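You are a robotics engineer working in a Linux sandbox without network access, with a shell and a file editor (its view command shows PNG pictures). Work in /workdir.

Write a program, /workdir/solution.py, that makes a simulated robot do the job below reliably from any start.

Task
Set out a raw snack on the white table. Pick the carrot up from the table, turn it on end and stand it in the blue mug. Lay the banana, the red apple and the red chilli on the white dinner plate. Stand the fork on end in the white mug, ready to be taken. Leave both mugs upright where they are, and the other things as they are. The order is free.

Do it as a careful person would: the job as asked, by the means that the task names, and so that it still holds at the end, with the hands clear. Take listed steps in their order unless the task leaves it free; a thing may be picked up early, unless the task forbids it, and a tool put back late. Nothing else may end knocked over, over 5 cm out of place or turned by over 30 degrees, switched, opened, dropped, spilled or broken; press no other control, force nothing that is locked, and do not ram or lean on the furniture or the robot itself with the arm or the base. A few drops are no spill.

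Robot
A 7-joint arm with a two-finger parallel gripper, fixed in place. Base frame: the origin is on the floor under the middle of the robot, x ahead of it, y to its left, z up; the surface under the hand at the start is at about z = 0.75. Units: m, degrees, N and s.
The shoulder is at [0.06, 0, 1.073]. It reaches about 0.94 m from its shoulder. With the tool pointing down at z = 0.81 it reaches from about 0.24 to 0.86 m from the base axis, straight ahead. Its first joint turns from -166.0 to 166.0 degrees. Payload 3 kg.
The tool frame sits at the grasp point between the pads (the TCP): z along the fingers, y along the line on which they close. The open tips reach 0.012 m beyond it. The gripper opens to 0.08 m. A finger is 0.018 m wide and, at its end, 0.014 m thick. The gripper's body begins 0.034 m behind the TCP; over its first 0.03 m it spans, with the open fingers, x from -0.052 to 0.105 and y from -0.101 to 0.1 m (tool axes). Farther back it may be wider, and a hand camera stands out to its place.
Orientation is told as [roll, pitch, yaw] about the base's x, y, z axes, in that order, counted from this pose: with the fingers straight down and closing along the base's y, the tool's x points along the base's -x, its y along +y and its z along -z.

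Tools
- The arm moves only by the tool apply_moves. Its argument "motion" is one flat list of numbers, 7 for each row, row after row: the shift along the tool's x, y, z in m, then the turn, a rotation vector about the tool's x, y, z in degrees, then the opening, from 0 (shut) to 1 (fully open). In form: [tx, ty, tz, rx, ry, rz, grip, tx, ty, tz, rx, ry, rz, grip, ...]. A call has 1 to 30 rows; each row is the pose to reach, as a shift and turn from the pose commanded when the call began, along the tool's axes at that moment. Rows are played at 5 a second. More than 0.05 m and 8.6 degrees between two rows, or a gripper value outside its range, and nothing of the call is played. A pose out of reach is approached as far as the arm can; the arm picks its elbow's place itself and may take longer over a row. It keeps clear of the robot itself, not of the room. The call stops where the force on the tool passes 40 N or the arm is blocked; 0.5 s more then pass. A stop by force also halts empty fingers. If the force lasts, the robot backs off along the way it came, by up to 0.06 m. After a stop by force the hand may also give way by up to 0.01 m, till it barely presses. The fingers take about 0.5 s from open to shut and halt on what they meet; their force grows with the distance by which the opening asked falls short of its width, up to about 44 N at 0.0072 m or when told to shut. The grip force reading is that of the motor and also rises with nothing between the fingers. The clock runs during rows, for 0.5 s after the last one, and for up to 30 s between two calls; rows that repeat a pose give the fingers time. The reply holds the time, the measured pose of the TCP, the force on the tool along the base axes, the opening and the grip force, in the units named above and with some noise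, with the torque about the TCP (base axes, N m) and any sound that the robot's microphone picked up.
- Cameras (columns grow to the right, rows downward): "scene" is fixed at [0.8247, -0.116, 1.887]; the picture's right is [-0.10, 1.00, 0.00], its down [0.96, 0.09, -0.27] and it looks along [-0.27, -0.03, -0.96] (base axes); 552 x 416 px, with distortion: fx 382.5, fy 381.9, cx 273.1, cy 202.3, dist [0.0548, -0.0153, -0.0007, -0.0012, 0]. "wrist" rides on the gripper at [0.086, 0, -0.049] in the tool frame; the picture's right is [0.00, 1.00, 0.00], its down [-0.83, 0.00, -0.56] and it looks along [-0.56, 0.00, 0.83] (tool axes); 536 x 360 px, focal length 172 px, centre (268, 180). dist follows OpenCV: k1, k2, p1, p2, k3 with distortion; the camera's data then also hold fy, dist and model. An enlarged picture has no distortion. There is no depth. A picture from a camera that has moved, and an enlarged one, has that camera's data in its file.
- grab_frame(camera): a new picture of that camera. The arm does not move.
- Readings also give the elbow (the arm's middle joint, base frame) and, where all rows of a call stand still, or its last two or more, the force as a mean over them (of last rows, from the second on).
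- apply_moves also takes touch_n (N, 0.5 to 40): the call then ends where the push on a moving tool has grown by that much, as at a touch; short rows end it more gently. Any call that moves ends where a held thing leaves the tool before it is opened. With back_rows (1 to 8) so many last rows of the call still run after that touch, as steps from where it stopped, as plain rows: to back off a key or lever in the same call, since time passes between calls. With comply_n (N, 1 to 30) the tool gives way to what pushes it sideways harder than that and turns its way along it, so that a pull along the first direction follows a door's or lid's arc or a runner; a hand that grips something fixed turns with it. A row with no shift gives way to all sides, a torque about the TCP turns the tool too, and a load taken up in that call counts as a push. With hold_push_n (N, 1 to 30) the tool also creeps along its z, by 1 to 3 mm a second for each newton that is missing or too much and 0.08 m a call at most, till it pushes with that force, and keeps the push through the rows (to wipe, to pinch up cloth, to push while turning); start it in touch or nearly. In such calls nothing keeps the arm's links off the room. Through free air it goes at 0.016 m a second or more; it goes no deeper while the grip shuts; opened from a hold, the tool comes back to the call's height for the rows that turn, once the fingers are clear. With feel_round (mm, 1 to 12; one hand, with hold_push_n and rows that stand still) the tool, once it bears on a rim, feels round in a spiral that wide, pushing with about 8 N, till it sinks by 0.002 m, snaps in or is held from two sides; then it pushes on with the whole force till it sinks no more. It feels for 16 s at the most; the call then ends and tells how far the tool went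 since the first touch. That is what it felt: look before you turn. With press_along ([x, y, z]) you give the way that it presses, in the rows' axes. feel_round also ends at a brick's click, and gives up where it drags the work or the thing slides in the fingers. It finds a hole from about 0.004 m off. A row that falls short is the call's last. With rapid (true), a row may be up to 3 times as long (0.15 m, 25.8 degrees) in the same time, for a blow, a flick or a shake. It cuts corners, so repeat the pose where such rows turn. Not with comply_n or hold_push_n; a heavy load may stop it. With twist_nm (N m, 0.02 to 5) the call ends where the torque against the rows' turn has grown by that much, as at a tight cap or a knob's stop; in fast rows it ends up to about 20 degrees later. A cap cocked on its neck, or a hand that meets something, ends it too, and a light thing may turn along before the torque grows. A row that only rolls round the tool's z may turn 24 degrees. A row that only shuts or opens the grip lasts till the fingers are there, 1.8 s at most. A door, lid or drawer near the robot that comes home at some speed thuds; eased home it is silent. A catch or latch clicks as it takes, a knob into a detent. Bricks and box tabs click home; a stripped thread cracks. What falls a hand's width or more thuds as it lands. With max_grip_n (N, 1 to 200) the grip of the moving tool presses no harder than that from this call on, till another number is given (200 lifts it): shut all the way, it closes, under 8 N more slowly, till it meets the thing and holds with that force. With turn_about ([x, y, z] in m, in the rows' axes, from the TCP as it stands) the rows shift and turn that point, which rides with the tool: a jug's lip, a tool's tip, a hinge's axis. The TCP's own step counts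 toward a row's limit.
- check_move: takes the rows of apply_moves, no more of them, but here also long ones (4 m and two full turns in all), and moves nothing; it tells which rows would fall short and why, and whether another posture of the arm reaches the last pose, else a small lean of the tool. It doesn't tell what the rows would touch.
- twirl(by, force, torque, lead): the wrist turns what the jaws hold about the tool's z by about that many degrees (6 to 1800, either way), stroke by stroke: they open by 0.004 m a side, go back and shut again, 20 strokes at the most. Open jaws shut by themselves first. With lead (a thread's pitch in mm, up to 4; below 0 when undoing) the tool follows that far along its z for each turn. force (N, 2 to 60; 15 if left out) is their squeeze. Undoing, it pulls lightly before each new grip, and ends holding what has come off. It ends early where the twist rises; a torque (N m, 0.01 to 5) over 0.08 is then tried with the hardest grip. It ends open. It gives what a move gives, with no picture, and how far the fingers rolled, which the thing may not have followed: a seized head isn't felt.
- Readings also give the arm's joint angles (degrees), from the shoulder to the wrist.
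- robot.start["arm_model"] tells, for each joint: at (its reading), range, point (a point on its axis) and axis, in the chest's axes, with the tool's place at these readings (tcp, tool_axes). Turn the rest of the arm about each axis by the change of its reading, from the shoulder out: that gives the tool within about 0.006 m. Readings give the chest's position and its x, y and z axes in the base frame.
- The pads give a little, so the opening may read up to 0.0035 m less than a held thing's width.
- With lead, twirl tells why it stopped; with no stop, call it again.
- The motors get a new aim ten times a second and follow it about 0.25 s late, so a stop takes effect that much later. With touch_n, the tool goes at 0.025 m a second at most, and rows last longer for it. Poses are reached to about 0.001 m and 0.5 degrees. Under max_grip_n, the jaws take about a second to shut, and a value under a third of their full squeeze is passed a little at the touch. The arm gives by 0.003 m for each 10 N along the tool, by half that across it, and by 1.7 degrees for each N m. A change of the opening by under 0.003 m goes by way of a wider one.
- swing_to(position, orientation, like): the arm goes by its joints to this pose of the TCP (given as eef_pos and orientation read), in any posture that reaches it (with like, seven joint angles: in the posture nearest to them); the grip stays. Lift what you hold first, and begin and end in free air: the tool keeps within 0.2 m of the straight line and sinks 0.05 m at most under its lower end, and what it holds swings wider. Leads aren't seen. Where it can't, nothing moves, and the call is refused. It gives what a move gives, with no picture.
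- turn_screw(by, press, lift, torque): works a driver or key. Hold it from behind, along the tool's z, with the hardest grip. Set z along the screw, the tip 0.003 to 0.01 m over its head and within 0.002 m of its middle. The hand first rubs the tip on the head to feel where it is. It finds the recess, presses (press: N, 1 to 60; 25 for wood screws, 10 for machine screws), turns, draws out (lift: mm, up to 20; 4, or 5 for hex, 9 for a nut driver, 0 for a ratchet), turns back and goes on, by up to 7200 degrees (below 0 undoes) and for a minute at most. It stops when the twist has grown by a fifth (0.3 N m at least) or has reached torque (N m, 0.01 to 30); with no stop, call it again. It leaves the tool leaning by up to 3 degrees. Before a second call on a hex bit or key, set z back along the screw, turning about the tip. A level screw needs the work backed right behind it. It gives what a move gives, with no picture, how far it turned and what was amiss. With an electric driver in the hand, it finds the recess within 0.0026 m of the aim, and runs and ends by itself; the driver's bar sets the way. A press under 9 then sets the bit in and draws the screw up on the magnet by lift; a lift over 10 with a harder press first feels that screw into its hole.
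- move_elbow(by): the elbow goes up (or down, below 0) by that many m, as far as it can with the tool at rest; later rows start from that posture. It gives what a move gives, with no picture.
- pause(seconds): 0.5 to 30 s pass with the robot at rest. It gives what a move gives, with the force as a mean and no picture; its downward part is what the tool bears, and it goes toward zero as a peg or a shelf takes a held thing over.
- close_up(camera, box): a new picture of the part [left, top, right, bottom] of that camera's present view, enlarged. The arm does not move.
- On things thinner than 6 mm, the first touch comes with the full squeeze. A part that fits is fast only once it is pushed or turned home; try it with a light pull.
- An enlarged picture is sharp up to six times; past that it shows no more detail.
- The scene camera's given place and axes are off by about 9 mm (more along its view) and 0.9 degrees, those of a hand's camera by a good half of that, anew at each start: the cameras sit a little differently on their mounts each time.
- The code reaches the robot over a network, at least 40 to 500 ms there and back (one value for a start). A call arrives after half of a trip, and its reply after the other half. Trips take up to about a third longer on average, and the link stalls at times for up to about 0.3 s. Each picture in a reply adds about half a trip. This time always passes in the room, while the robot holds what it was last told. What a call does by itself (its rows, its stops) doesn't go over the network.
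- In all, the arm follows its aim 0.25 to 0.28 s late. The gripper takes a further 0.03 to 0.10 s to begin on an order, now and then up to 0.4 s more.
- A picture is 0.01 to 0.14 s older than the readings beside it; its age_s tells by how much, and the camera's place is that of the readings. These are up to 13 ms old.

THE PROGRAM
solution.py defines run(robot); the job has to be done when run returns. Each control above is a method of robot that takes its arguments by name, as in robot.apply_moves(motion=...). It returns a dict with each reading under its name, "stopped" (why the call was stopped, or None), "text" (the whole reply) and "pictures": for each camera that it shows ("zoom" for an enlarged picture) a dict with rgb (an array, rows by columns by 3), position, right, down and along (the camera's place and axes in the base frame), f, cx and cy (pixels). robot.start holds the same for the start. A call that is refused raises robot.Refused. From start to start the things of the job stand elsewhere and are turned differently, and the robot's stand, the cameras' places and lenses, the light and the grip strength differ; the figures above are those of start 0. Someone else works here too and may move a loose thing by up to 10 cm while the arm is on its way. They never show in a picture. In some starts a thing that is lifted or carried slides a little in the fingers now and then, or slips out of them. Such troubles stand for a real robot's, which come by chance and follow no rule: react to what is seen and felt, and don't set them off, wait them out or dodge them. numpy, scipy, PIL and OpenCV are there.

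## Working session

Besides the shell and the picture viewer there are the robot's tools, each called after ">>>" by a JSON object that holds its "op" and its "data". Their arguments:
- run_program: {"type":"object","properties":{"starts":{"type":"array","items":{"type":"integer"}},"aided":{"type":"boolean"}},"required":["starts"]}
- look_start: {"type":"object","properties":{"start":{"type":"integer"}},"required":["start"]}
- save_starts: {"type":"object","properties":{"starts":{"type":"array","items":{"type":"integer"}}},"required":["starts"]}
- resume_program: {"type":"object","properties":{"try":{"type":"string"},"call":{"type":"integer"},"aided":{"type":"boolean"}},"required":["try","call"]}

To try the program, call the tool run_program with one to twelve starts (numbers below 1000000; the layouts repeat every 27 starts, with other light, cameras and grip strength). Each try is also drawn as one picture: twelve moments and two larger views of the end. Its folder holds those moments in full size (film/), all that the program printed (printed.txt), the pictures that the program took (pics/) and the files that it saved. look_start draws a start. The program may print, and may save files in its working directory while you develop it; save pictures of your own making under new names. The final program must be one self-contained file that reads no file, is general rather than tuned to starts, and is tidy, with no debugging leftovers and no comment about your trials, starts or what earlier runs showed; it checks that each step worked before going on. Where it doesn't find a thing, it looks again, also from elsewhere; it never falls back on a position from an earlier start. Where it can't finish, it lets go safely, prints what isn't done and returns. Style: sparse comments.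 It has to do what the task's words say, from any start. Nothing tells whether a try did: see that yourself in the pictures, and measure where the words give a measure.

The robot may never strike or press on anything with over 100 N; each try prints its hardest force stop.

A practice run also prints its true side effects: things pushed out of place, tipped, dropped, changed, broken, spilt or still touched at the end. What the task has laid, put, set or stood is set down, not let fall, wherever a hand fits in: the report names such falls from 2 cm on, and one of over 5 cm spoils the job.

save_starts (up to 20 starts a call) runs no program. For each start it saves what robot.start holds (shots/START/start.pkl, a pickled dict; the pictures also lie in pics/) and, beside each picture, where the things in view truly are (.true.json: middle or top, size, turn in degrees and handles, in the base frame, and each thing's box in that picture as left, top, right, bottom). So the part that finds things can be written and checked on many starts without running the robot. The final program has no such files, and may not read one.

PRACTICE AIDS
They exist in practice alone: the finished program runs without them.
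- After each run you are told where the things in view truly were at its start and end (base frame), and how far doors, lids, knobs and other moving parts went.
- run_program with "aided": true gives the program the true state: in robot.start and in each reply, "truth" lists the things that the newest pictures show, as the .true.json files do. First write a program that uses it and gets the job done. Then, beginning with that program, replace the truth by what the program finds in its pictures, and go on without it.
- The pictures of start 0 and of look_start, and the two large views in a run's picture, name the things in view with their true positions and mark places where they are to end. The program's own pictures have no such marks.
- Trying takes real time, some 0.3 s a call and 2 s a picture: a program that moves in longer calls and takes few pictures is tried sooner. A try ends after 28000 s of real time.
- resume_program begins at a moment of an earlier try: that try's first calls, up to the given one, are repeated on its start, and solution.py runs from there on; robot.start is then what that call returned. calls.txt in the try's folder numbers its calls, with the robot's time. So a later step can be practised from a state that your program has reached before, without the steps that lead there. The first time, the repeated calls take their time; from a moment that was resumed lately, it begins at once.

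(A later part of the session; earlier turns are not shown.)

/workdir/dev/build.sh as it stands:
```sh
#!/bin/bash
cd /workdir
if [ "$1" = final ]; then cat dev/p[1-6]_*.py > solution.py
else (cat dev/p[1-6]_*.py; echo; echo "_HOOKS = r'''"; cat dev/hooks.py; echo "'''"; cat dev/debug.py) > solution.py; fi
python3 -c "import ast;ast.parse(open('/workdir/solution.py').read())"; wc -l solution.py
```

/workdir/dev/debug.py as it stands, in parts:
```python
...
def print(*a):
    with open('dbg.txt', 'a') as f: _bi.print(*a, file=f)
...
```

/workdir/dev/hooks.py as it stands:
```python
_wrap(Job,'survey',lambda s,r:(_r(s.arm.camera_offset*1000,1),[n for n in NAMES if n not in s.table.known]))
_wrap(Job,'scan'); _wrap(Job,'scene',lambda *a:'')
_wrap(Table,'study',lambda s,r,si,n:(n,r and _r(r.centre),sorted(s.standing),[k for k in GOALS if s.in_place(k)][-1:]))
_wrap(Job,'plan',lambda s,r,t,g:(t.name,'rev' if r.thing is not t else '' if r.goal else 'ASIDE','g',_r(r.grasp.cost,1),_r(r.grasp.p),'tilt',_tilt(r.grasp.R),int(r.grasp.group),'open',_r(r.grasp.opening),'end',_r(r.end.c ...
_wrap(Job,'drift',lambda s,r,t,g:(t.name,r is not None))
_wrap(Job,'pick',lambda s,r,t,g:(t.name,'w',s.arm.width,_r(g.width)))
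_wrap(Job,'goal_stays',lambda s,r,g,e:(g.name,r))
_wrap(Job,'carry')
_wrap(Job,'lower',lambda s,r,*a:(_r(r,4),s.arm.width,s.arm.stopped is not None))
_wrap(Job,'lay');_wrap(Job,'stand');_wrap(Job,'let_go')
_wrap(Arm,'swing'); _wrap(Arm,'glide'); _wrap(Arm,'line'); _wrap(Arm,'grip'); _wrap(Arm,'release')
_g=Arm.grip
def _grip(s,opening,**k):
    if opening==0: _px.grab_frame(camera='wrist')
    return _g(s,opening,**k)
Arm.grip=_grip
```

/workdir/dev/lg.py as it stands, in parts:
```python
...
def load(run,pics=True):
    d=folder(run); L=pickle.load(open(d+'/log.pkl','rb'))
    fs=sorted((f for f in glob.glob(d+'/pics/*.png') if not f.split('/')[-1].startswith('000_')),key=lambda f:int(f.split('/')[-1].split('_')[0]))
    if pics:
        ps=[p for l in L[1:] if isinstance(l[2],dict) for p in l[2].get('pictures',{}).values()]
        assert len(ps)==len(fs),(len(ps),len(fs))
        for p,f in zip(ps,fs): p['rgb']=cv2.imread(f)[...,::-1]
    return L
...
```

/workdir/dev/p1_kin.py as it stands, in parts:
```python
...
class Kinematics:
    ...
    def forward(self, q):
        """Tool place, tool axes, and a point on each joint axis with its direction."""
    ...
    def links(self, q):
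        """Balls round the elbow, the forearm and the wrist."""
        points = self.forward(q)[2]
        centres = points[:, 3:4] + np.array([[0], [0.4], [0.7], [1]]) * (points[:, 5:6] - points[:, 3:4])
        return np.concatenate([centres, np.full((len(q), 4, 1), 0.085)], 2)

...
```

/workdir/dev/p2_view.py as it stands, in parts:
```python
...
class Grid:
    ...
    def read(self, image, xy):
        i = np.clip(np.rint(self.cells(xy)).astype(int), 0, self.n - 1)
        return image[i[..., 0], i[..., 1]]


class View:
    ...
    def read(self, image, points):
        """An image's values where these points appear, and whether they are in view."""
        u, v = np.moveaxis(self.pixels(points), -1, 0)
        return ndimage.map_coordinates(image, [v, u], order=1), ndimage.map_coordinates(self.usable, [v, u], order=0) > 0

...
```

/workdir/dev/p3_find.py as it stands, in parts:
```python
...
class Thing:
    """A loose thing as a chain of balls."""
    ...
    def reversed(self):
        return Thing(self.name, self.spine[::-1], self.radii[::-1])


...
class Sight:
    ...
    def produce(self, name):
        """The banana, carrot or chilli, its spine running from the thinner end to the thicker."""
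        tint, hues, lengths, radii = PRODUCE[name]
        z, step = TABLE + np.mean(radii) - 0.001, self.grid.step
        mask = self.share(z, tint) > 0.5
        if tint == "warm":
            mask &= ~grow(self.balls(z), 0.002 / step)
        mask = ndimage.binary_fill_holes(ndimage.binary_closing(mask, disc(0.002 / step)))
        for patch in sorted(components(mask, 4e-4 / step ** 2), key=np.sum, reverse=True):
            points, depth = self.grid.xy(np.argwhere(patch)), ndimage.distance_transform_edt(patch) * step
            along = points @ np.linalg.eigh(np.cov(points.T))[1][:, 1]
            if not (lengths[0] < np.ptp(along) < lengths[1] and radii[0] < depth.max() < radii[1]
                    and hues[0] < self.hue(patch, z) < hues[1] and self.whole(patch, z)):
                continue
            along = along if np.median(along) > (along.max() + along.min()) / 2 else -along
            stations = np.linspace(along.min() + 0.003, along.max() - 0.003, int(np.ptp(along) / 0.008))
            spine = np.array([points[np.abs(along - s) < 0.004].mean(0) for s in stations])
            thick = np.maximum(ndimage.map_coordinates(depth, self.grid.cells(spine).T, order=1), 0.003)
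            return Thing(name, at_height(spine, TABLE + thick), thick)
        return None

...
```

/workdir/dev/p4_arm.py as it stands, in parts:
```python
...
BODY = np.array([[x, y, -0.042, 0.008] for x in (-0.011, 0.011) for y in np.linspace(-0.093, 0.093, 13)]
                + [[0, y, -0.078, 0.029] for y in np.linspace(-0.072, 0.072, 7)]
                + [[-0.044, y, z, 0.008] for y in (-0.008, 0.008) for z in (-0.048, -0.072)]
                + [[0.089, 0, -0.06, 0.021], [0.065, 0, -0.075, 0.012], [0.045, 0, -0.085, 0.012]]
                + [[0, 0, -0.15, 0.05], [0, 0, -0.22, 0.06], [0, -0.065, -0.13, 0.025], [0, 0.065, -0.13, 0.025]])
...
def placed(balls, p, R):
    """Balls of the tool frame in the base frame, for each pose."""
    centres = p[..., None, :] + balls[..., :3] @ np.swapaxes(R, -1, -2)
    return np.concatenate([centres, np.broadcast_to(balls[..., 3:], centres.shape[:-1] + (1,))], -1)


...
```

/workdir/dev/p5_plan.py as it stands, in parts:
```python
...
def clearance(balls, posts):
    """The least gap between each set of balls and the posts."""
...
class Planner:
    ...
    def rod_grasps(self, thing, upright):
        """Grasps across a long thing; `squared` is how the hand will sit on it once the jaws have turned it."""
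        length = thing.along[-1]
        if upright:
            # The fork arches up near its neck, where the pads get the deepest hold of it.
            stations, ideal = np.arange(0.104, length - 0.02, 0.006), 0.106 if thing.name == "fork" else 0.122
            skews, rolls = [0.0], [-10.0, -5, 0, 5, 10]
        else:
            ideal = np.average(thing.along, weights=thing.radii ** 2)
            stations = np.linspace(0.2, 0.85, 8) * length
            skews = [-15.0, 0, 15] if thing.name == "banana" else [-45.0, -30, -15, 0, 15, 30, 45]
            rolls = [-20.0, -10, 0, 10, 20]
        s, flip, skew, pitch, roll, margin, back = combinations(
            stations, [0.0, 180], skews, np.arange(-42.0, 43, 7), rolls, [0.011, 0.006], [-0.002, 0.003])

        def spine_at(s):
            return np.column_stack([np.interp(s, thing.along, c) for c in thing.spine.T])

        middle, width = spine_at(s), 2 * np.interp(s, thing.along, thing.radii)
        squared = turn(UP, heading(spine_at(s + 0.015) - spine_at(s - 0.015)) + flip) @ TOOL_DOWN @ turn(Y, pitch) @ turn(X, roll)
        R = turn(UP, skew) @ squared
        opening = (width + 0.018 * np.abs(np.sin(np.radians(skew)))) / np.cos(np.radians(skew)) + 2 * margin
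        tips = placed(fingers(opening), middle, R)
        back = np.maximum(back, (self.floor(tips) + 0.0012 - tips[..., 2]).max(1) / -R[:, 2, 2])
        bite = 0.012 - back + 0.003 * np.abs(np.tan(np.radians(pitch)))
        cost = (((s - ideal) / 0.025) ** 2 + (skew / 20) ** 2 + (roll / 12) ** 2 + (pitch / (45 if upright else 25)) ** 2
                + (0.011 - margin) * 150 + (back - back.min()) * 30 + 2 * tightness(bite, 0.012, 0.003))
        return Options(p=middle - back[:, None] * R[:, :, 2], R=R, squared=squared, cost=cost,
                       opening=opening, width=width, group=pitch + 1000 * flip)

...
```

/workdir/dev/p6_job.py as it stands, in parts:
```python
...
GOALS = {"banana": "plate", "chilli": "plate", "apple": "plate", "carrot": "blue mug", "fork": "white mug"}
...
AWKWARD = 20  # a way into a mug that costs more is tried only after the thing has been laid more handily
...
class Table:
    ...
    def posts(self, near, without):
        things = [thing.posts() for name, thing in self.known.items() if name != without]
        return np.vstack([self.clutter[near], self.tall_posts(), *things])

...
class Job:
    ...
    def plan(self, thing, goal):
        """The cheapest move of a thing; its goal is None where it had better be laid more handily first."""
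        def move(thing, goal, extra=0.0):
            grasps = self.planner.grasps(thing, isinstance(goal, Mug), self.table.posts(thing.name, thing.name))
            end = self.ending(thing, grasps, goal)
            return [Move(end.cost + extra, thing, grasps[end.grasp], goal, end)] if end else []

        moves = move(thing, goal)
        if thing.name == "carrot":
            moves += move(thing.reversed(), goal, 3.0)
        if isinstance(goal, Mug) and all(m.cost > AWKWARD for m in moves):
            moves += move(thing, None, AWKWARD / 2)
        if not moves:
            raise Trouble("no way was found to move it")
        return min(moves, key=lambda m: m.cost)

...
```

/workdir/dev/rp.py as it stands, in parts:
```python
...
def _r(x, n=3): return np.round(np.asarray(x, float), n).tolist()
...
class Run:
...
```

```bash
cd /workdir && python3 - <<'E'
import sys; sys.path.insert(0,'dev')
from lg import *
L=load('9:1',False)
for nm,idx in(('carrot',[0,141,142,144,145,146,147,149,160,207]),('fork',[177,178,180,181,182,183,207])):
  for i in idx:
    for t in L[i][2].get('truth',[]):
        if t['name']==nm: print(i,L[i][2].get('time'),L[i][3][-20:],L[i][2].get('grip_width'),t['centre'],t['size'],t['yaw'],t['tilt'],t['foot_top_z'])
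E
python3 -c "
import cv2
im=cv2.imread('/workdir/runs/009_start1/film.png'); print(im.shape)
cv2.imwrite('/workdir/view/a.png',im[im.shape[0]*55//100:])"
```

```text
0 0.0  0.0799 [0.342, -0.14, 0.766] [0.167, 0.033, 0.032] 39.0 0 [0.75, 0.782]
141 299.8 /stand/lower/line 0.0288 [0.491, -0.027, 0.86] [0.167, 0.033, 0.032] 77.0 68 [0.777, 0.944]
142 302.9 /stand/lower/line 0.0288 [0.491, -0.027, 0.84] [0.167, 0.033, 0.032] 77.0 68 [0.757, 0.924]
144 304.6 /stand/release/grip 0.045 [0.489, -0.031, 0.833] [0.167, 0.033, 0.032] 73.0 53 [0.756, 0.909]
145 306.4 /stand/release 0.045 [0.489, -0.031, 0.833] [0.167, 0.033, 0.032] 73.0 53 [0.756, 0.909]
146 307.6 /stand/release/grip 0.0796 [0.489, -0.031, 0.833] [0.167, 0.033, 0.032] 73.0 53 [0.756, 0.909]
147 309.6 /scan/glide 0.0796 [0.489, -0.031, 0.833] [0.167, 0.033, 0.032] 73.0 53 [0.756, 0.909]
149 None /scan None [0.489, -0.031, 0.833] [0.167, 0.033, 0.032] 73.0 53 [0.756, 0.909]
160 332.6 /scan/swing 0.0796 [0.489, -0.031, 0.833] [0.167, 0.033, 0.032] 73.0 53 [0.756, 0.909]
207 None /scan None [0.489, -0.031, 0.833] [0.167, 0.033, 0.032] 73.0 53 [0.756, 0.909]
177 376.1 /stand/lower/line 0.008 [0.412, -0.361, 0.879] [0.195, 0.025, 0.022] 16.0 79 [0.782, 0.977]
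178 380.3 /stand/lower/line 0.008 [0.413, -0.361, 0.851] [0.195, 0.025, 0.022] 16.0 79 [0.753, 0.949]
180 381.9 /stand/release/grip 0.0239 [0.414, -0.357, 0.838] [0.195, 0.025, 0.022] 16.0 61 [0.748, 0.929]
181 383.8 /stand/release 0.0239 [0.414, -0.357, 0.838] [0.195, 0.025, 0.022] 16.0 61 [0.748, 0.929]
182 385.2 /stand/release/grip 0.0798 [0.414, -0.357, 0.838] [0.195, 0.025, 0.022] 16.0 61 [0.748, 0.929]
183 387.5 /scan/glide 0.0798 [0.414, -0.357, 0.838] [0.195, 0.025, 0.022] 16.0 61 [0.748, 0.929]
207 None /scan None [0.414, -0.357, 0.838] [0.195, 0.025, 0.022] 16.0 61 [0.748, 0.929]
(1000, 1280, 3)
```

View /workdir/view/a.png

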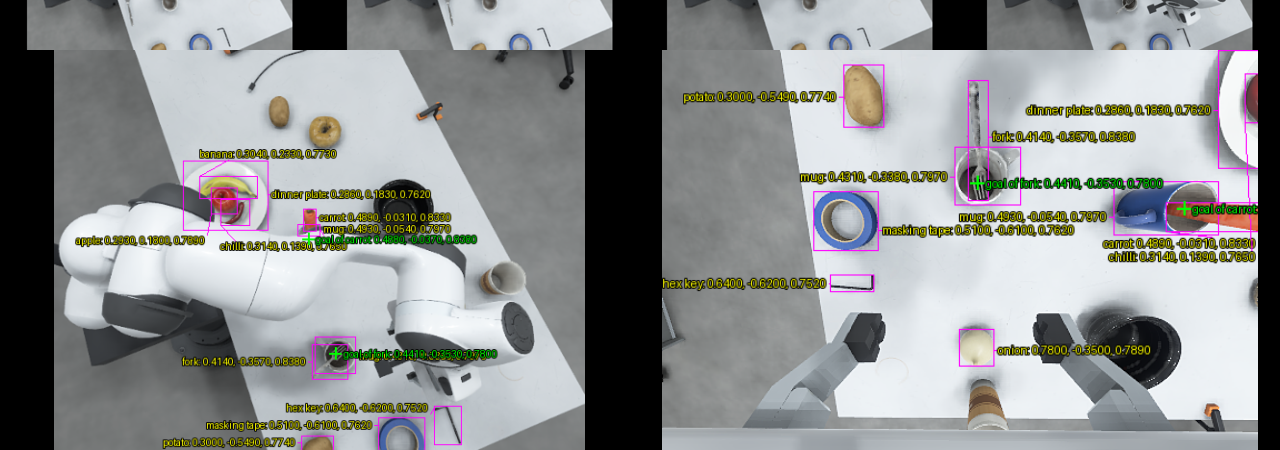

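```bash
cd /workdir && python3 - <<'E'
def sub(f,a,b):
    s=open(f).read(); assert s.count(a)==1,(f,a,s.count(a)); open(f,'w').write(s.replace(a,b))
sub('dev/p3_find.py','''its spine running from the thinner end to the thicker."""''','''its spine running from the thicker end to the thinner."""''')
sub('dev/p3_find.py','''along = along if np.median(along) > (along.max()''','''along = along if np.median(along) < (along.max()''')
sub('dev/p5_plan.py','''            # The fork arches up near its neck, where the pads get the deepest hold of it.
            stations, ideal = np.arange(0.104, length - 0.02, 0.006), 0.106 if thing.name == "fork" else 0.122
''','''            # Just clear of the mug's rim, the fork arches highest and the carrot is thickest.
            stations, ideal = np.arange(0.104, length - 0.02, 0.006), 0.108
''')
sub('dev/p5_plan.py','''stations = np.linspace(0.2, 0.85, 8) * length''','''stations = np.linspace(0.15, 0.8, 8) * length''')
sub('dev/p6_job.py','''move(thing.reversed(), goal, 3.0)''','''move(thing.reversed(), goal, AWKWARD / 2)  # on its tip it leans more''')
E
python3 dev/t_plan.py all carrot; cp dev/hooks.py dev/hooks_full.py; cat >> dev/hooks.py <<'E'
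for _k in ('banana','chilli','apple'): del GOALS[_k]
E
dev/build.sh; cp dev/hooks_full.py dev/hooks.py
```

```text
0 carrot  grasp 1.0 [0.421, -0.147, 0.765] s 0.105 grp 14.0 end 3.6 [-0.01, 0.017, 0.869] 61 [-19, 24, 1, 104, 36, 101, -148] 4.3
5 carrot  grasp 0.9 [0.491, 0.055, 0.764] s 0.104 grp 7.0 end 4.0 [-0.016, 0.009, 0.869] 69 [3, 37, 1, 86, 35, 115, -147] 3.4
10 carrot  grasp 1.1 [0.441, 0.192, 0.765] s 0.105 grp 14.0 end 3.6 [-0.017, 0.01, 0.869] 62 [24, 44, 2, 73, 46, 101, -131] 2.9
11 carrot  grasp 6.9 [0.884, -0.056, 0.768] s 0.124 grp 14.0 end 8.9 [0.001, 0.023, 0.888] 61 [-20, 49, 2, 64, 51, 97, -119] 1.4
12 carrot  grasp 2.5 [0.325, 0.219, 0.766] s 0.108 grp 35.0 end 4.2 [0.011, 0.016, 0.873] 40 [51, 23, 7, 118, 0, -1, -1] 3.9
14 carrot  grasp 0.9 [0.254, 0.366, 0.764] s 0.104 grp 7.0 end 3.9 [-0.013, 0.013, 0.868] 69 [15, 29, 2, 102, 55, 94, -137] 3.7
2 carrot  grasp 1.4 [0.363, 0.225, 0.764] s 0.104 grp 7.0 end 4.4 [0.005, 0.018, 0.869] 69 [11, 17, 1, 121, 97, 55, -136] 3.2
20 carrot  grasp 1.5 [0.408, -0.332, 0.766] s 0.106 grp 179979.0 end 3.8 [-0.018, 0.001, 0.87] 55 [-52, 34, -1, 88, -41, 95, -42] 3.5
23 carrot rev grasp 1.2 [0.281, -0.234, 0.768] s 0.118 grp 42.0 end 1.6 [0.012, -0.021, 0.877] 25 [-53, 18, 0, 115, -7, 20, 13] 3.8
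25 carrot rev grasp 0.8 [0.342, -0.192, 0.766] s 0.116 grp 35.0 end 1.6 [0.025, -0.007, 0.876] 33 [-9, -3, -6, 151, 6, 0, -7] 2.8
1430 solution.py
```

>>> {"op": "run_program", "data": {"starts": [20,2,11,9], "aided": true}}

```text
start 20: the program ran to its end; ended at 355 s after 169 calls; force stops 0; side effects: none; picture: runs/010_start20/film.png
truly, at the start (base frame, m): carrot middle [0.416, -0.308, 0.766], turned 76.0 degrees; mug middle [0.29, -0.552, 0.797], turned 159.0 degrees; banana middle [0.442, -0.695, 0.766]; dinner plate middle [0.681, -0.304, 0.762], turned 109.0 degrees; apple middle [0.153, -0.814, 0.783], turned -46.0 degrees; chilli middle [0.611, -0.545, 0.759], turned 29.0 degrees; fork middle [0.155, -0.25, 0.761], turned -55.0 degrees; mug middle [0.002, -0.38, 0.797], turned 89.0 degrees
truly, at the end (base frame, m): carrot middle [0.29, -0.562, 0.84], turned 9.0 degrees; mug middle [0.29, -0.552, 0.797], turned 159.0 degrees; banana middle [0.442, -0.695, 0.766]; dinner plate middle [0.681, -0.304, 0.762], turned 109.0 degrees; apple middle [0.153, -0.814, 0.783], turned -46.0 degrees; chilli middle [0.611, -0.545, 0.759], turned 29.0 degrees; fork middle [0.097, -0.344, 0.803], turned 31.0 degrees; mug middle [0.004, -0.381, 0.797], turned 86.0 degrees; potato middle [0.759, -0.549, 0.776], turned -20.0 degrees; wide usb plug middle [0.888, -0.496, 0.753], turned 130.0 degrees; cross screwdriver middle [1.06, -0.56, 0.765], turned -82.0 degrees; raisin bagel middle [0.643, -0.66, 0.769]

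start 2: the program ran to its end; ended at 339 s after 150 calls; force stops 0; side effects: none; picture: runs/010_start2/film.png
truly, at the start (base frame, m): carrot middle [0.383, 0.237, 0.766], turned 33.0 degrees; mug middle [0.64, 0.228, 0.797], turned -58.0 degrees; banana middle [0.745, 0.342, 0.766]; dinner plate middle [0.45, 0.46, 0.762], turned 0.0 degrees; apple middle [0.803, 0.063, 0.783], turned 91.0 degrees; chilli middle [0.8, 0.439, 0.759], turned -169.0 degrees; fork middle [0.305, -0.177, 0.761], turned 33.0 degrees; mug middle [0.593, 0.098, 0.797], turned 8.0 degrees
truly, at the end (base frame, m): carrot middle [0.634, 0.26, 0.841], turned -98.0 degrees; mug middle [0.64, 0.228, 0.797], turned -58.0 degrees; banana middle [0.745, 0.342, 0.766]; dinner plate middle [0.45, 0.46, 0.762], turned 0.0 degrees; apple middle [0.803, 0.063, 0.783], turned 91.0 degrees; chilli middle [0.8, 0.439, 0.759], turned -169.0 degrees; fork middle [0.552, 0.098, 0.838], turned -50.0 degrees; mug middle [0.588, 0.081, 0.797], turned 9.0 degrees; takeout bowl middle [0.819, 0.208, 0.785], turned 0.0 degrees; onion middle [0.83, -0.1, 0.789], turned 10.0 degrees

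start 11: the program ran to its end; ended at 382 s after 194 calls; force stops 0; side effects: none; picture: runs/010_start11/film.png
truly, at the start (base frame, m): carrot middle [0.923, -0.038, 0.766], turned 28.0 degrees; mug middle [0.765, -0.064, 0.797], turned 72.0 degrees; banana middle [0.555, -0.242, 0.766]; dinner plate middle [0.871, -0.312, 0.762], turned 86.0 degrees; apple middle [0.573, 0.223, 0.783], turned 79.0 degrees; chilli middle [0.428, -0.444, 0.759], turned -13.0 degrees; fork middle [0.858, 0.264, 0.761], turned 39.0 degrees; mug middle [0.865, 0.11, 0.797], turned 57.0 degrees; takeout bowl middle [0.481, -0.108, 0.785], turned -180.0 degrees
truly, at the end (base frame, m): carrot middle [0.755, -0.064, 0.84], turned -77.0 degrees; mug middle [0.765, -0.064, 0.797], turned 72.0 degrees; banana middle [0.555, -0.242, 0.766]; dinner plate middle [0.871, -0.312, 0.762], turned 86.0 degrees; apple middle [0.572, 0.224, 0.783], turned 79.0 degrees; chilli middle [0.428, -0.444, 0.759], turned -13.0 degrees; fork middle [0.877, 0.109, 0.837], turned -149.0 degrees; mug middle [0.865, 0.11, 0.797], turned 57.0 degrees

start 9: the program ran to its end; ended at 188 s after 101 calls; force stops 0; side effects: none; picture: runs/010_start9/film.png
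truly, at the start (base frame, m): carrot middle [0.363, 0.351, 0.766], turned -169.0 degrees; mug middle [0.602, 0.273, 0.797], turned -176.0 degrees; banana middle [0.745, 0.492, 0.766]; dinner plate middle [0.359, 0.603, 0.762], turned 88.0 degrees; apple middle [0.597, 0.065, 0.783], turned -69.0 degrees; chilli middle [0.565, 0.619, 0.759], turned 79.0 degrees; fork middle [0.354, 0.215, 0.761], turned -40.0 degrees; mug middle [0.598, 0.17, 0.797], turned 0.0 degrees
truly, at the end (base frame, m): carrot middle [0.605, 0.258, 0.839], turned 39.0 degrees; mug middle [0.602, 0.273, 0.797], turned -175.0 degrees; banana middle [0.745, 0.492, 0.766]; dinner plate middle [0.359, 0.603, 0.762], turned 88.0 degrees; apple middle [0.597, 0.065, 0.783], turned -69.0 degrees; chilli middle [0.565, 0.619, 0.759], turned 79.0 degrees; fork middle [0.587, 0.195, 0.838], turned -108.0 degrees; mug middle [0.598, 0.17, 0.797], turned 0.0 degrees; onion middle [0.83, 0.05, 0.789], turned 10.0 degrees; takeout bowl middle [0.819, 0.358, 0.785], turned 0.0 degrees
```

```bash
cd /workdir; python3 dev/sm.py 10; grep -h "plan\|lower\|pick" runs/010*/dbg.txt | cut -c1-190
```

```text
== 10:2 calls 151 tilts [73, 60] The snack is set out.
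   (44)   MOVED mug1 [-5, -17, 0] /stand/release hand 183->202
   [64] plan ('fork', 'ASIDE', 'g', 1.6, [0.333, -0.159, 0.765], 'tilt', 14, 180014, 'open', 0.04, 'end', 1.9, [0.512, -0.116, 0.765], 14, [-17, 7, 4, 142, -27, 32, -66])
   (67) fork: the fingers did not get hold of it
   (69)   MOVED fork [6, 51, 0] /pick hand 118->33
   [87] plan ('fork', 'ASIDE', 'g', 2.0, [0.338, -0.107, 0.765], 'tilt', 14, 180014, 'open', 0.04, 'end', 2.3, [0.524, -0.11, 0.765], 14, [-15, 8, 4, 141, -27, 32, -68])
   (129)   fall fork [0.003, -0.004, 0.015]
== 10:9 calls 102 tilts [85, 60] The snack is set out.
   (80)   fall fork [0.0, -0.002, 0.015]
== 10:11 calls 195 tilts [73, 60] The snack is set out.
   [73] STOP /pick/line stopped in row 7: the held thing left the tool; the commande p=[0.8471, 0.2591, 0.8805] w=0.0001 F=[0.8, 0.9, -0.3]
   (73) fork: it slipped out of the fingers
   [94] STOP /pick stopped in row 13: the arm was blocked (forearm on something p=[0.8277, 0.2414, 0.7793] w=0.0299 F=[0.5, -0.8, 0.2]
   (94) fork: the hand met something on its way down
   (113) fork: it slipped out of the fingers
   [142] STOP /pick/line stopped in row 7: the held thing left the tool; the commande p=[0.7769, 0.2251, 0.8744] w=0.0 F=[-0.3, 1.0, 0.5]
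   (142) fork: it slipped out of the fingers
   (173)   fall fork [0.003, 0.002, 0.014]
== 10:20 calls 170 tilts [72, 154] Not done: fork
   [10] survey ([-5.8, -1.4, 3.8, -5.3, 7.4, -8.0], ['white mug'])
   [12] scene
   [65] plan ('fork', 'ASIDE', 'g', 1.5, [0.173, -0.277, 0.766], 'tilt', 21, 180021, 'open', 0.04, 'end', 2.2, [0.327, -0.377, 0.766], 21, [-54, 7, 3, 141, -36, 38, -55])
   [92] plan ('fork', 'ASIDE', 'g', 0.2, [0.327, -0.377, 0.763], 'tilt', 0, 180000, 'open', 0.04, 'end', 0.5, [0.449, -0.309, 0.763], 0, [-38, 10, 0, 138, 0, 30, -86])
   (124)   MOVED fork [53, 61, 0] /pick hand 114->11
   (127)   slide fork [-40, 0, 52] /pick/line
   (128)   slide fork [-23, -1, 11] carry/goal_stays/glide
   (129)   slide fork [16, 0, -7] carry/goal_stays/glide
   (132)   slide fork [-11, 1, 5] /stand/lower/line
   [133] lower (-0.0126, 0.0107, False)
   (133)   slide fork [-22, -1, 5] /stand/lower/line
   [161] study ('fork', None, ['blue mug'], ['carrot'])
   [163] scene
   (169) Put off: no way was found to move it
   (169) Not done: fork
[30] t=56 cpu=2.4 plan ('carrot', '', 'g', 6.3, [0.885, -0.055, 0.765], 'tilt', 14, 14, 'open', 0.039, 'end', 8.6, [0.759, -0.056, 0.887], 61, [-20, 44, 2, 72, 54, 91, -121])
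[38] t=77 cpu=0.3 pick ('carrot', 'w', 0.0159, 0.017)
[43] t=94 cpu=0.0 lower (-0.0058, 0.0159, True)
[65] t=126 cpu=1.7 plan ('fork', '', 'g', 6.7, [0.848, 0.258, 0.77], 'tilt', 30, 179972, 'open', 0.029, 'end', 8.4, [0.857, 0.081, 0.87], 58, [20, 50, -6, 66, -59, 65, -66])
   [73] t=151.3 STOP /pick/line stopped in row 7: the held thing left the tool; the commande p=[0.8471, 0.2591, 0.8805] w=0.0001 F=[0.8, 0.9, -0.3]
[89] t=173 cpu=1.6 plan ('fork', '', 'g', 3.8, [0.823, 0.241, 0.766], 'tilt', 42, 42, 'open', 0.029, 'end', 5.7, [0.868, 0.108, 0.869], 43, [5, 41, 0, 80, 52, 33, -78])
   [94] t=191.6 STOP /pick stopped in row 13: the arm was blocked (forearm on something p=[0.8277, 0.2414, 0.7793] w=0.0299 F=[0.5, -0.8, 0.2]
[110] t=214 cpu=1.6 plan ('fork', '', 'g', 4.3, [0.823, 0.242, 0.768], 'tilt', 28, 179972, 'open', 0.029, 'end', 6.3, [0.863, 0.081, 0.869], 57, [25, 47, -17, 74, -55, 51, -73])
[134] t=263 cpu=1.0 plan ('fork', '', 'g', 1.3, [0.777, 0.224, 0.766], 'tilt', 28, 28, 'open', 0.029, 'end', 3.7, [0.877, 0.107, 0.865], 51, [-9, 44, 24, 86, 43, 7, -70])
   [142] t=282.6 STOP /pick/line stopped in row 7: the held thing left the tool; the commande p=[0.7769, 0.2251, 0.8744] w=0.0 F=[-0.3, 1.0, 0.5]
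[158] t=303 cpu=2.0 plan ('fork', '', 'g', 1.2, [0.766, 0.224, 0.766], 'tilt', 28, 28, 'open', 0.029, 'end', 3.7, [0.877, 0.108, 0.865], 51, [-9, 44, 24, 86, 43, 7, -70])
[166] t=328 cpu=0.4 pick ('fork', 'w', 0.0071, 0.007)
[172] t=348 cpu=0.0 lower (-0.0053, 0.0068, True)
[28] t=61 cpu=3.2 plan ('carrot', '', 'g', 1.4, [0.363, 0.225, 0.764], 'tilt', 7, 7, 'open', 0.041, 'end', 4.6, [0.637, 0.262, 0.868], 69, [11, 17, 1, 121, 96, 55, -136])
[36] t=83 cpu=0.2 pick ('carrot', 'w', 0.0197, 0.019)
[42] t=103 cpu=0.0 lower (-0.0048, 0.0196, True)
[64] t=142 cpu=3.5 plan ('fork', 'ASIDE', 'g', 1.6, [0.333, -0.159, 0.765], 'tilt', 14, 180014, 'open', 0.04, 'end', 1.9, [0.512, -0.116, 0.765], 14, [-17, 7, 4, 142, -27, 32, -66])
[87] t=189 cpu=2.8 plan ('fork', 'ASIDE', 'g', 2.0, [0.338, -0.107, 0.765], 'tilt', 14, 180014, 'open', 0.04, 'end', 2.3, [0.524, -0.11, 0.765], 14, [-15, 8, 4, 141, -27, 32, -68])
[95] t=212 cpu=0.4 pick ('fork', 'w', 0.0212, 0.018)
[98] t=224 cpu=0.0 lower (0.0003, 0.0212, True)
[114] t=250 cpu=1.8 plan ('fork', '', 'g', 1.0, [0.518, -0.151, 0.766], 'tilt', 21, 21, 'open', 0.029, 'end', 3.9, [0.558, 0.091, 0.866], 64, [-6, 28, 1, 99, 36, 105, -148])
[122] t=278 cpu=0.3 pick ('fork', 'w', 0.0069, 0.007)
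[128] t=300 cpu=0.0 lower (-0.0045, 0.0069, True)
[30] t=57 cpu=3.5 plan ('carrot', '', 'g', 1.8, [0.408, -0.332, 0.766], 'tilt', 21, 179979, 'open', 0.04, 'end', 4.2, [0.289, -0.559, 0.871], 55, [-52, 34, -1, 87, -41, 95, -44])
[38] t=78 cpu=0.2 pick ('carrot', 'w', 0.0197, 0.018)
[43] t=94 cpu=0.0 lower (-0.0057, 0.0197, True)
[65] t=127 cpu=3.4 plan ('fork', 'ASIDE', 'g', 1.5, [0.173, -0.277, 0.766], 'tilt', 21, 180021, 'open', 0.04, 'end', 2.2, [0.327, -0.377, 0.766], 21, [-54, 7, 3, 141, -36, 38, -55])
[73] t=151 cpu=0.4 pick ('fork', 'w', 0.0207, 0.018)
[76] t=163 cpu=0.0 lower (0.0004, 0.0207, True)
[92] t=187 cpu=3.6 plan ('fork', 'ASIDE', 'g', 0.2, [0.327, -0.377, 0.763], 'tilt', 0, 180000, 'open', 0.04, 'end', 0.5, [0.449, -0.309, 0.763], 0, [-38, 10, 0, 138, 0, 30, -86])
[100] t=212 cpu=0.4 pick ('fork', 'w', 0.022, 0.018)
[103] t=222 cpu=0.0 lower (0.0008, 0.022, True)
[119] t=246 cpu=1.3 plan ('fork', '', 'g', 1.0, [0.421, -0.34, 0.766], 'tilt', 21, 21, 'open', 0.029, 'end', 4.0, [0.017, -0.389, 0.866], 64, [-112, 12, -1, 123, 32, 100, -156])
[127] t=271 cpu=0.3 pick ('fork', 'w', 0.0106, 0.007)
[133] t=292 cpu=0.0 lower (-0.0126, 0.0107, False)
[30] t=50 cpu=3.7 plan ('carrot', '', 'g', 1.1, [0.387, 0.356, 0.765], 'tilt', 14, 14, 'open', 0.042, 'end', 3.9, [0.604, 0.284, 0.87], 62, [12, 46, 1, 69, 40, 111, -137])
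[38] t=71 cpu=0.3 pick ('carrot', 'w', 0.0196, 0.02)
[44] t=89 cpu=0.0 lower (-0.0036, 0.0196, True)
[66] t=120 cpu=2.1 plan ('fork', '', 'g', 2.0, [0.346, 0.222, 0.766], 'tilt', 42, 42, 'open', 0.029, 'end', 5.5, [0.585, 0.188, 0.869], 43, [13, 4, 0, 132, 66, 41, -114])
[74] t=141 cpu=0.4 pick ('fork', 'w', 0.007, 0.007)
[79] t=158 cpu=0.0 lower (-0.005, 0.007, True)
```

```bash
cd /workdir && python3 - <<'E'
import sys; sys.path.insert(0,'dev')
from lg import *
L=load('10:11',False)
for i in [69,70,71,72,73,74,90,91,92,93,94,95,113,114,115,116,117,118,119,140,141,142,165,166,167,168,169,171]:
    n,kw,r,tag=L[i]; T=[t for t in r.get('truth',[]) if t['name']=='fork']
    print(i,n[:5],tag[-18:],r.get('eef_pos',''),r.get('grip_width',''),r.get('grasp_force',''),np.int32(r.get('joint angles',[])),*[(t['centre'],t['yaw'],t['tilt']) for t in T],(r.get('stopped') or '')[:110])
E
sed -n '/\[110\]/,/\[128\]/p' runs/010_start11/dbg.txt | cut -c1-150; python3 dev/lg.py pics 10:11 71 140 164; cp view/a.png view/b.png; python3 dev/lg.py pics 10:20 122 125 170 2>/dev/null || python3 dev/lg.py pics 10:20 122 125 167; python3 -c "
import cv2,numpy as np
cv2.imwrite('view/a.png',np.vstack([cv2.imread('view/b.png'),cv2.imread('view/a.png')]))"
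```

```text
69 apply /pick/grip [0.8488, 0.2577, 0.8797] 0.0298 0.0 [ 17  53   0  76   0  21 -19] ([0.858, 0.264, 0.761], 39.0, 0) 
70 apply /pick [0.8475, 0.2575, 0.77] 0.0298 0.1 [ 17  66   0  69   0  14 -19] ([0.858, 0.264, 0.761], 39.0, 0) 
71 grab_ /pick    [] ([0.858, 0.264, 0.761], 39.0, 0) 
72 apply /pick/grip [0.8475, 0.2575, 0.7702] 0.0064 34.5 [ 17  66   0  69   0  14 -19] ([0.859, 0.263, 0.761], 36.0, 1) 
73 apply /pick/line [0.8471, 0.2591, 0.8805] 0.0001 27.2 [ 17  52   1  76   0  20 -18] ([0.833, 0.246, 0.761], 26.0, 0) stopped in row 7: the held thing left the tool; the commanded pose is now the measured one
74 apply et_go/release/grip [0.8471, 0.259, 0.8804] 0.016 0.0 [ 17  52   1  76   0  20 -18] ([0.833, 0.246, 0.761], 26.0, 0) 
90 swing /pick/swing [0.8228, 0.2412, 1.0251] 0.0795 0.0 [ -13   39   35   92  -34   14 -169] ([0.833, 0.246, 0.761], 26.0, 0) 
91 apply /pick/glide [0.8232, 0.2408, 0.875] 0.0795 0.0 [  -3   53   20   88  -42    1 -161] ([0.833, 0.246, 0.761], 26.0, 0) 
92 grab_ /pick/drift    [] ([0.833, 0.246, 0.761], 26.0, 0) 
93 apply /pick/grip [0.8232, 0.2407, 0.875] 0.0299 0.1 [  -4   52   20   88  -42    1 -161] ([0.833, 0.246, 0.761], 26.0, 0) 
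94 apply /pick [0.8277, 0.2414, 0.7793] 0.0299 0.1 [   2   65   12   79  -44   -6 -158] ([0.833, 0.246, 0.761], 26.0, 0) stopped in row 13: the arm was blocked (forearm on something outside); the commanded pose is now the measured 
95 apply et_go/release/grip [0.8283, 0.2406, 0.7798] 0.0457 0.1 [   2   65   12   79  -44   -6 -157] ([0.833, 0.246, 0.761], 26.0, 0) 
113 grab_ /pick/drift    [] ([0.833, 0.246, 0.761], 26.0, 0) 
114 apply /pick/grip [0.8202, 0.2411, 0.8773] 0.0296 0.0 [18 47  0 86 -1 17 -6] ([0.833, 0.246, 0.761], 26.0, 0) 
115 apply /pick [0.8224, 0.2418, 0.7672] 0.0296 0.1 [18 61  0 79 -1 10 -6] ([0.833, 0.246, 0.761], 26.0, 0) 
116 grab_ /pick    [] ([0.833, 0.246, 0.761], 26.0, 0) 
117 apply /pick/grip [0.8224, 0.2419, 0.7674] 0.0071 34.6 [18 61  0 79 -1 10 -6] ([0.833, 0.246, 0.761], 25.0, 0) 
118 apply /pick/line [0.8221, 0.2416, 0.8782] 0.0001 27.3 [18 47  0 86 -1 17 -6] ([0.786, 0.224, 0.761], -4.0, 0) 
119 apply et_go/release/grip [0.8219, 0.2416, 0.8774] 0.0162 0.1 [18 47  0 86 -1 17 -6] ([0.786, 0.224, 0.761], -4.0, 0) 
140 grab_ /pick    [] ([0.786, 0.224, 0.761], -4.0, 0) 
141 apply /pick/grip [0.7772, 0.225, 0.7666] 0.0068 34.9 [  23   54   -8   91  -24    9 -132] ([0.786, 0.224, 0.761], -4.0, 0) 
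142 apply /pick/line [0.7769, 0.2251, 0.8744] 0.0 26.3 [  20   40   -4   97  -24   17 -135] ([0.776, 0.224, 0.761], -3.0, 0) stopped in row 7: the held thing left the tool; the commanded pose is now the measured one
165 apply /pick/grip [0.7663, 0.2264, 0.7658] 0.0071 35.1 [  24   53   -9   94  -25    7 -132] ([0.776, 0.226, 0.761], -3.0, 0) 
166 apply /pick/line [0.7667, 0.2242, 0.8766] 0.0071 35.2 [  21   39   -5  100  -24   15 -137] ([0.777, 0.224, 0.871], -3.0, 0) 
167 apply y/goal_stays/glide [0.8351, 0.0783, 0.9553] 0.0071 35.0 [  -4   37   11   94   25   19 -106] ([0.84, 0.075, 0.946], -69.0, 55) 
168 apply y/goal_stays/glide [0.8563, -0.0398, 0.9765] 0.0071 34.9 [-18  39  19  89  60  19 -90] ([0.859, -0.038, 0.966], -152.0, 79) 
169 grab_ /carry/goal_stays    [] ([0.859, -0.038, 0.966], -152.0, 79) 
171 apply /stand/lower/line [0.8765, 0.1073, 0.8898] 0.0068 35.2 [ -8  53  25  80  57   4 -87] ([0.88, 0.109, 0.881], -151.0, 79) 
[110] t=214 cpu=6.9 study ('fork', [0.868, 0.264, 0.758], ['blue mug'], ['carrot'])
[110] t=214 cpu=1.6 plan ('fork', '', 'g', 4.3, [0.823, 0.242, 0.768], 'tilt', 28, 179972, 'open', 0.029, 'end', 6.3, [0.863, 0.081, 0.869], 57, [25, 
[113] t=229 cpu=0.2 drift ('fork', True)
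fork: it slipped out of the fingers
[128] t=254 cpu=2.5 study ('white mug', [0.855, 0.095, 0.845], ['blue mug'], ['carrot'])
```

View /workdir/view/a.png

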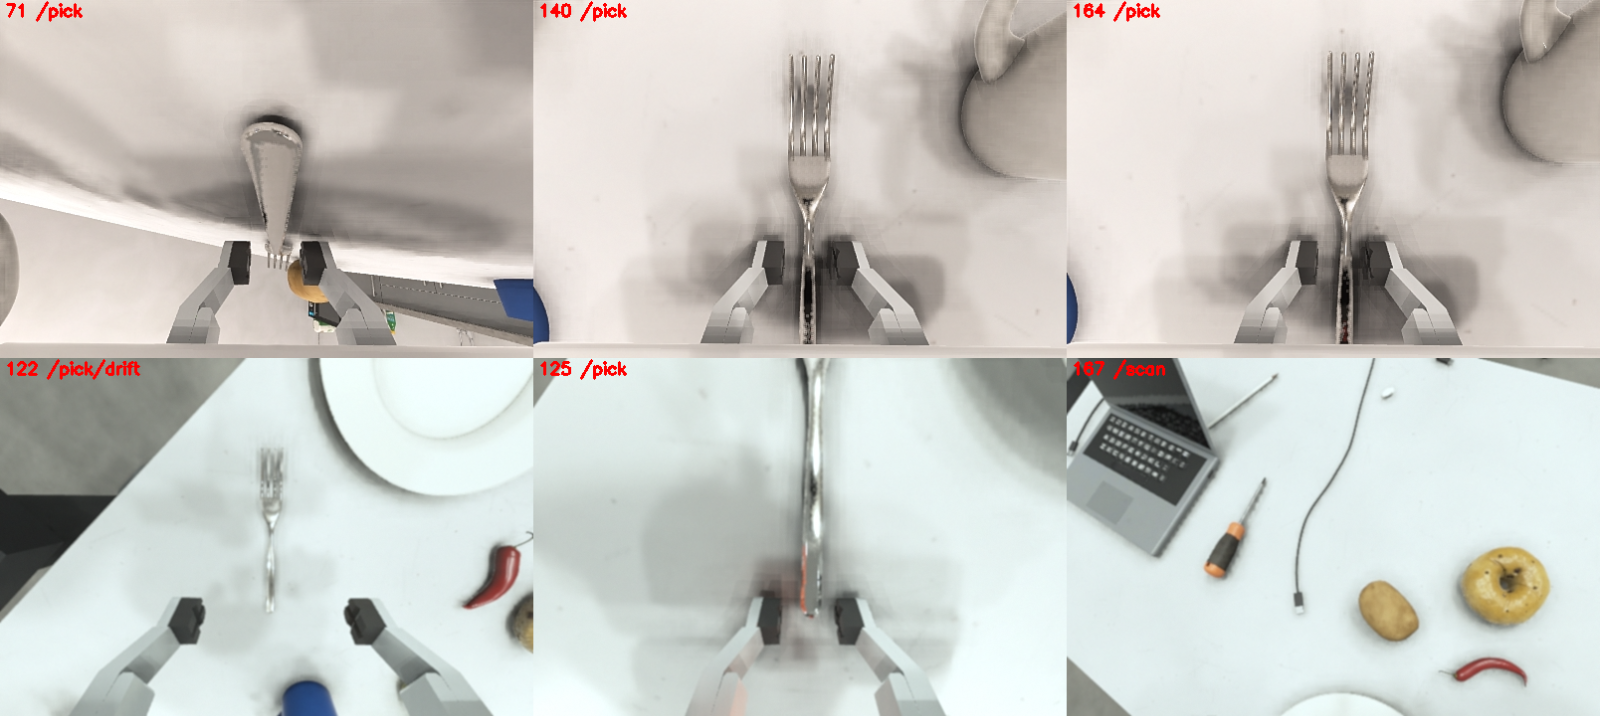

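```bash
cd /workdir && cat > dev/t_x.py <<'E'
exec(open('dev/rp.py').read())
r=Run('10:11'); q=np.array(r.L[94][2]['joint angles'])[None]; M=r.arm.model
p,R,P,A=M.forward(q); print(_r(P[0]),_r(A[0],2)); print(_r(M.links(q)[0]))
ap=Thing('apple',[[.573,.223,.783]],[.0375]); print(clearance(M.links(q),ap.posts()), clearance(placed(BODY,p,R),ap.posts()))
d=ap.centre-P[0,5]; ax5=A[0,4]; ax6=A[0,5]; print('apple rel wrist: along forearm',d@ax5,'along j6',d@ax6,'third',d@np.cross(ax5,ax6))
print([l for l in r.dbg.split('\n') if 'survey' in l])
r=Run('10:20'); print('\n'.join(r.dbg.split('\n')[-9:]))
E
python3 dev/t_x.py; python3 -c "
import cv2,glob,numpy as np
fs=sorted(glob.glob('runs/010_start20/film/*')); print(fs)
im=cv2.imread('runs/010_start20/film.png'); cv2.imwrite('view/b.png',im[im.shape[0]*60//100:])"; python3 dev/lg.py pics 10:20 147 159 163 169 2>&1 | tail -1; python3 dev/lg.py calls 10:20 134 169 | grep -v "apply\|swing" | cut -c1-40 | tr '\n' ';'
```

```text
[[0.06, 0.0, 1.073], [0.06, 0.0, 1.073], [0.347, 0.012, 1.204], [0.38, 0.031, 1.131], [0.663, 0.122, 0.874], [0.663, 0.122, 0.874], [0.767, 0.211, 0.852]] [[0.0, 0.0, 1.0], [-0.04, 1.0, 0.0], [0.91, 0.04, 0.41], [-0.13, 0.97, 0.2], [0.56, 0.24, -0.79], [-0.66, 0.7, -0.26], [0.61, 0.31, -0.73]]
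[[0.38, 0.031, 1.131, 0.085], [0.493, 0.067, 1.028, 0.085], [0.578, 0.095, 0.951, 0.085], [0.663, 0.122, 0.874, 0.085]]
[0.04074601] [0.10574898]
apple rel wrist: along forearm 0.04573238679095154 along j6 0.1542850365593621 third -0.02745055844501211
['[11] t=16 cpu=13.1 survey ([-4.7, -3.3, -4.5, 11.5, -7.1, -2.0], [])']
[143] t=305 cpu=2.9 study ('white mug', [0.002, -0.398, 0.845], ['blue mug', 'white mug'], ['fork'])
[149] t=314 cpu=2.9 study ('blue mug', [0.307, -0.558, 0.845], ['blue mug', 'white mug'], ['fork'])
[155] t=323 cpu=2.8 study ('white mug', [0.002, -0.398, 0.845], ['blue mug'], ['carrot'])
[161] t=331 cpu=4.7 study ('fork', None, ['blue mug'], ['carrot'])
[163] t=341 cpu=0.3 scene 
[169] t=354 cpu=9.9 study ('fork', [0.896, -0.505, 0.758], ['blue mug'], ['carrot'])
Put off: no way was found to move it
Not done: fork

['runs/010_start20/film/00_0s.png', 'runs/010_start20/film/01_28s.png', 'runs/010_start20/film/02_53s.png', 'runs/010_start20/film/03_75s.png', 'runs/010_start20/film/04_96s.png', 'runs/010_start20/film/05_122s.png', 'runs/010_start20/film/06_155s.png', 'runs/010_start20/film/07_185s.png', 'runs/010_start20/film/08_224s.png', 'runs/010_start20/film/09_259s.png', 'runs/010_start20/film/10_311s.png', 'runs/010_start20/film/11_355s.png']
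139 close /scan 0       ;141 close /scan 0       ;143 close /scan 0       ;145 close /scan 0       ;147 close /scan 0       ;149 close /scan 0       ;151 close /scan 0       ;153 close /scan 0       ;155 close /scan 0       ;157 close /scan 0       ;159 close /scan 0       ;161 close /scan 0       ;163 close /scene 0       ;165 close /scan 0       ;167 close /scan 0       ;169 close /scan 0       ;
```

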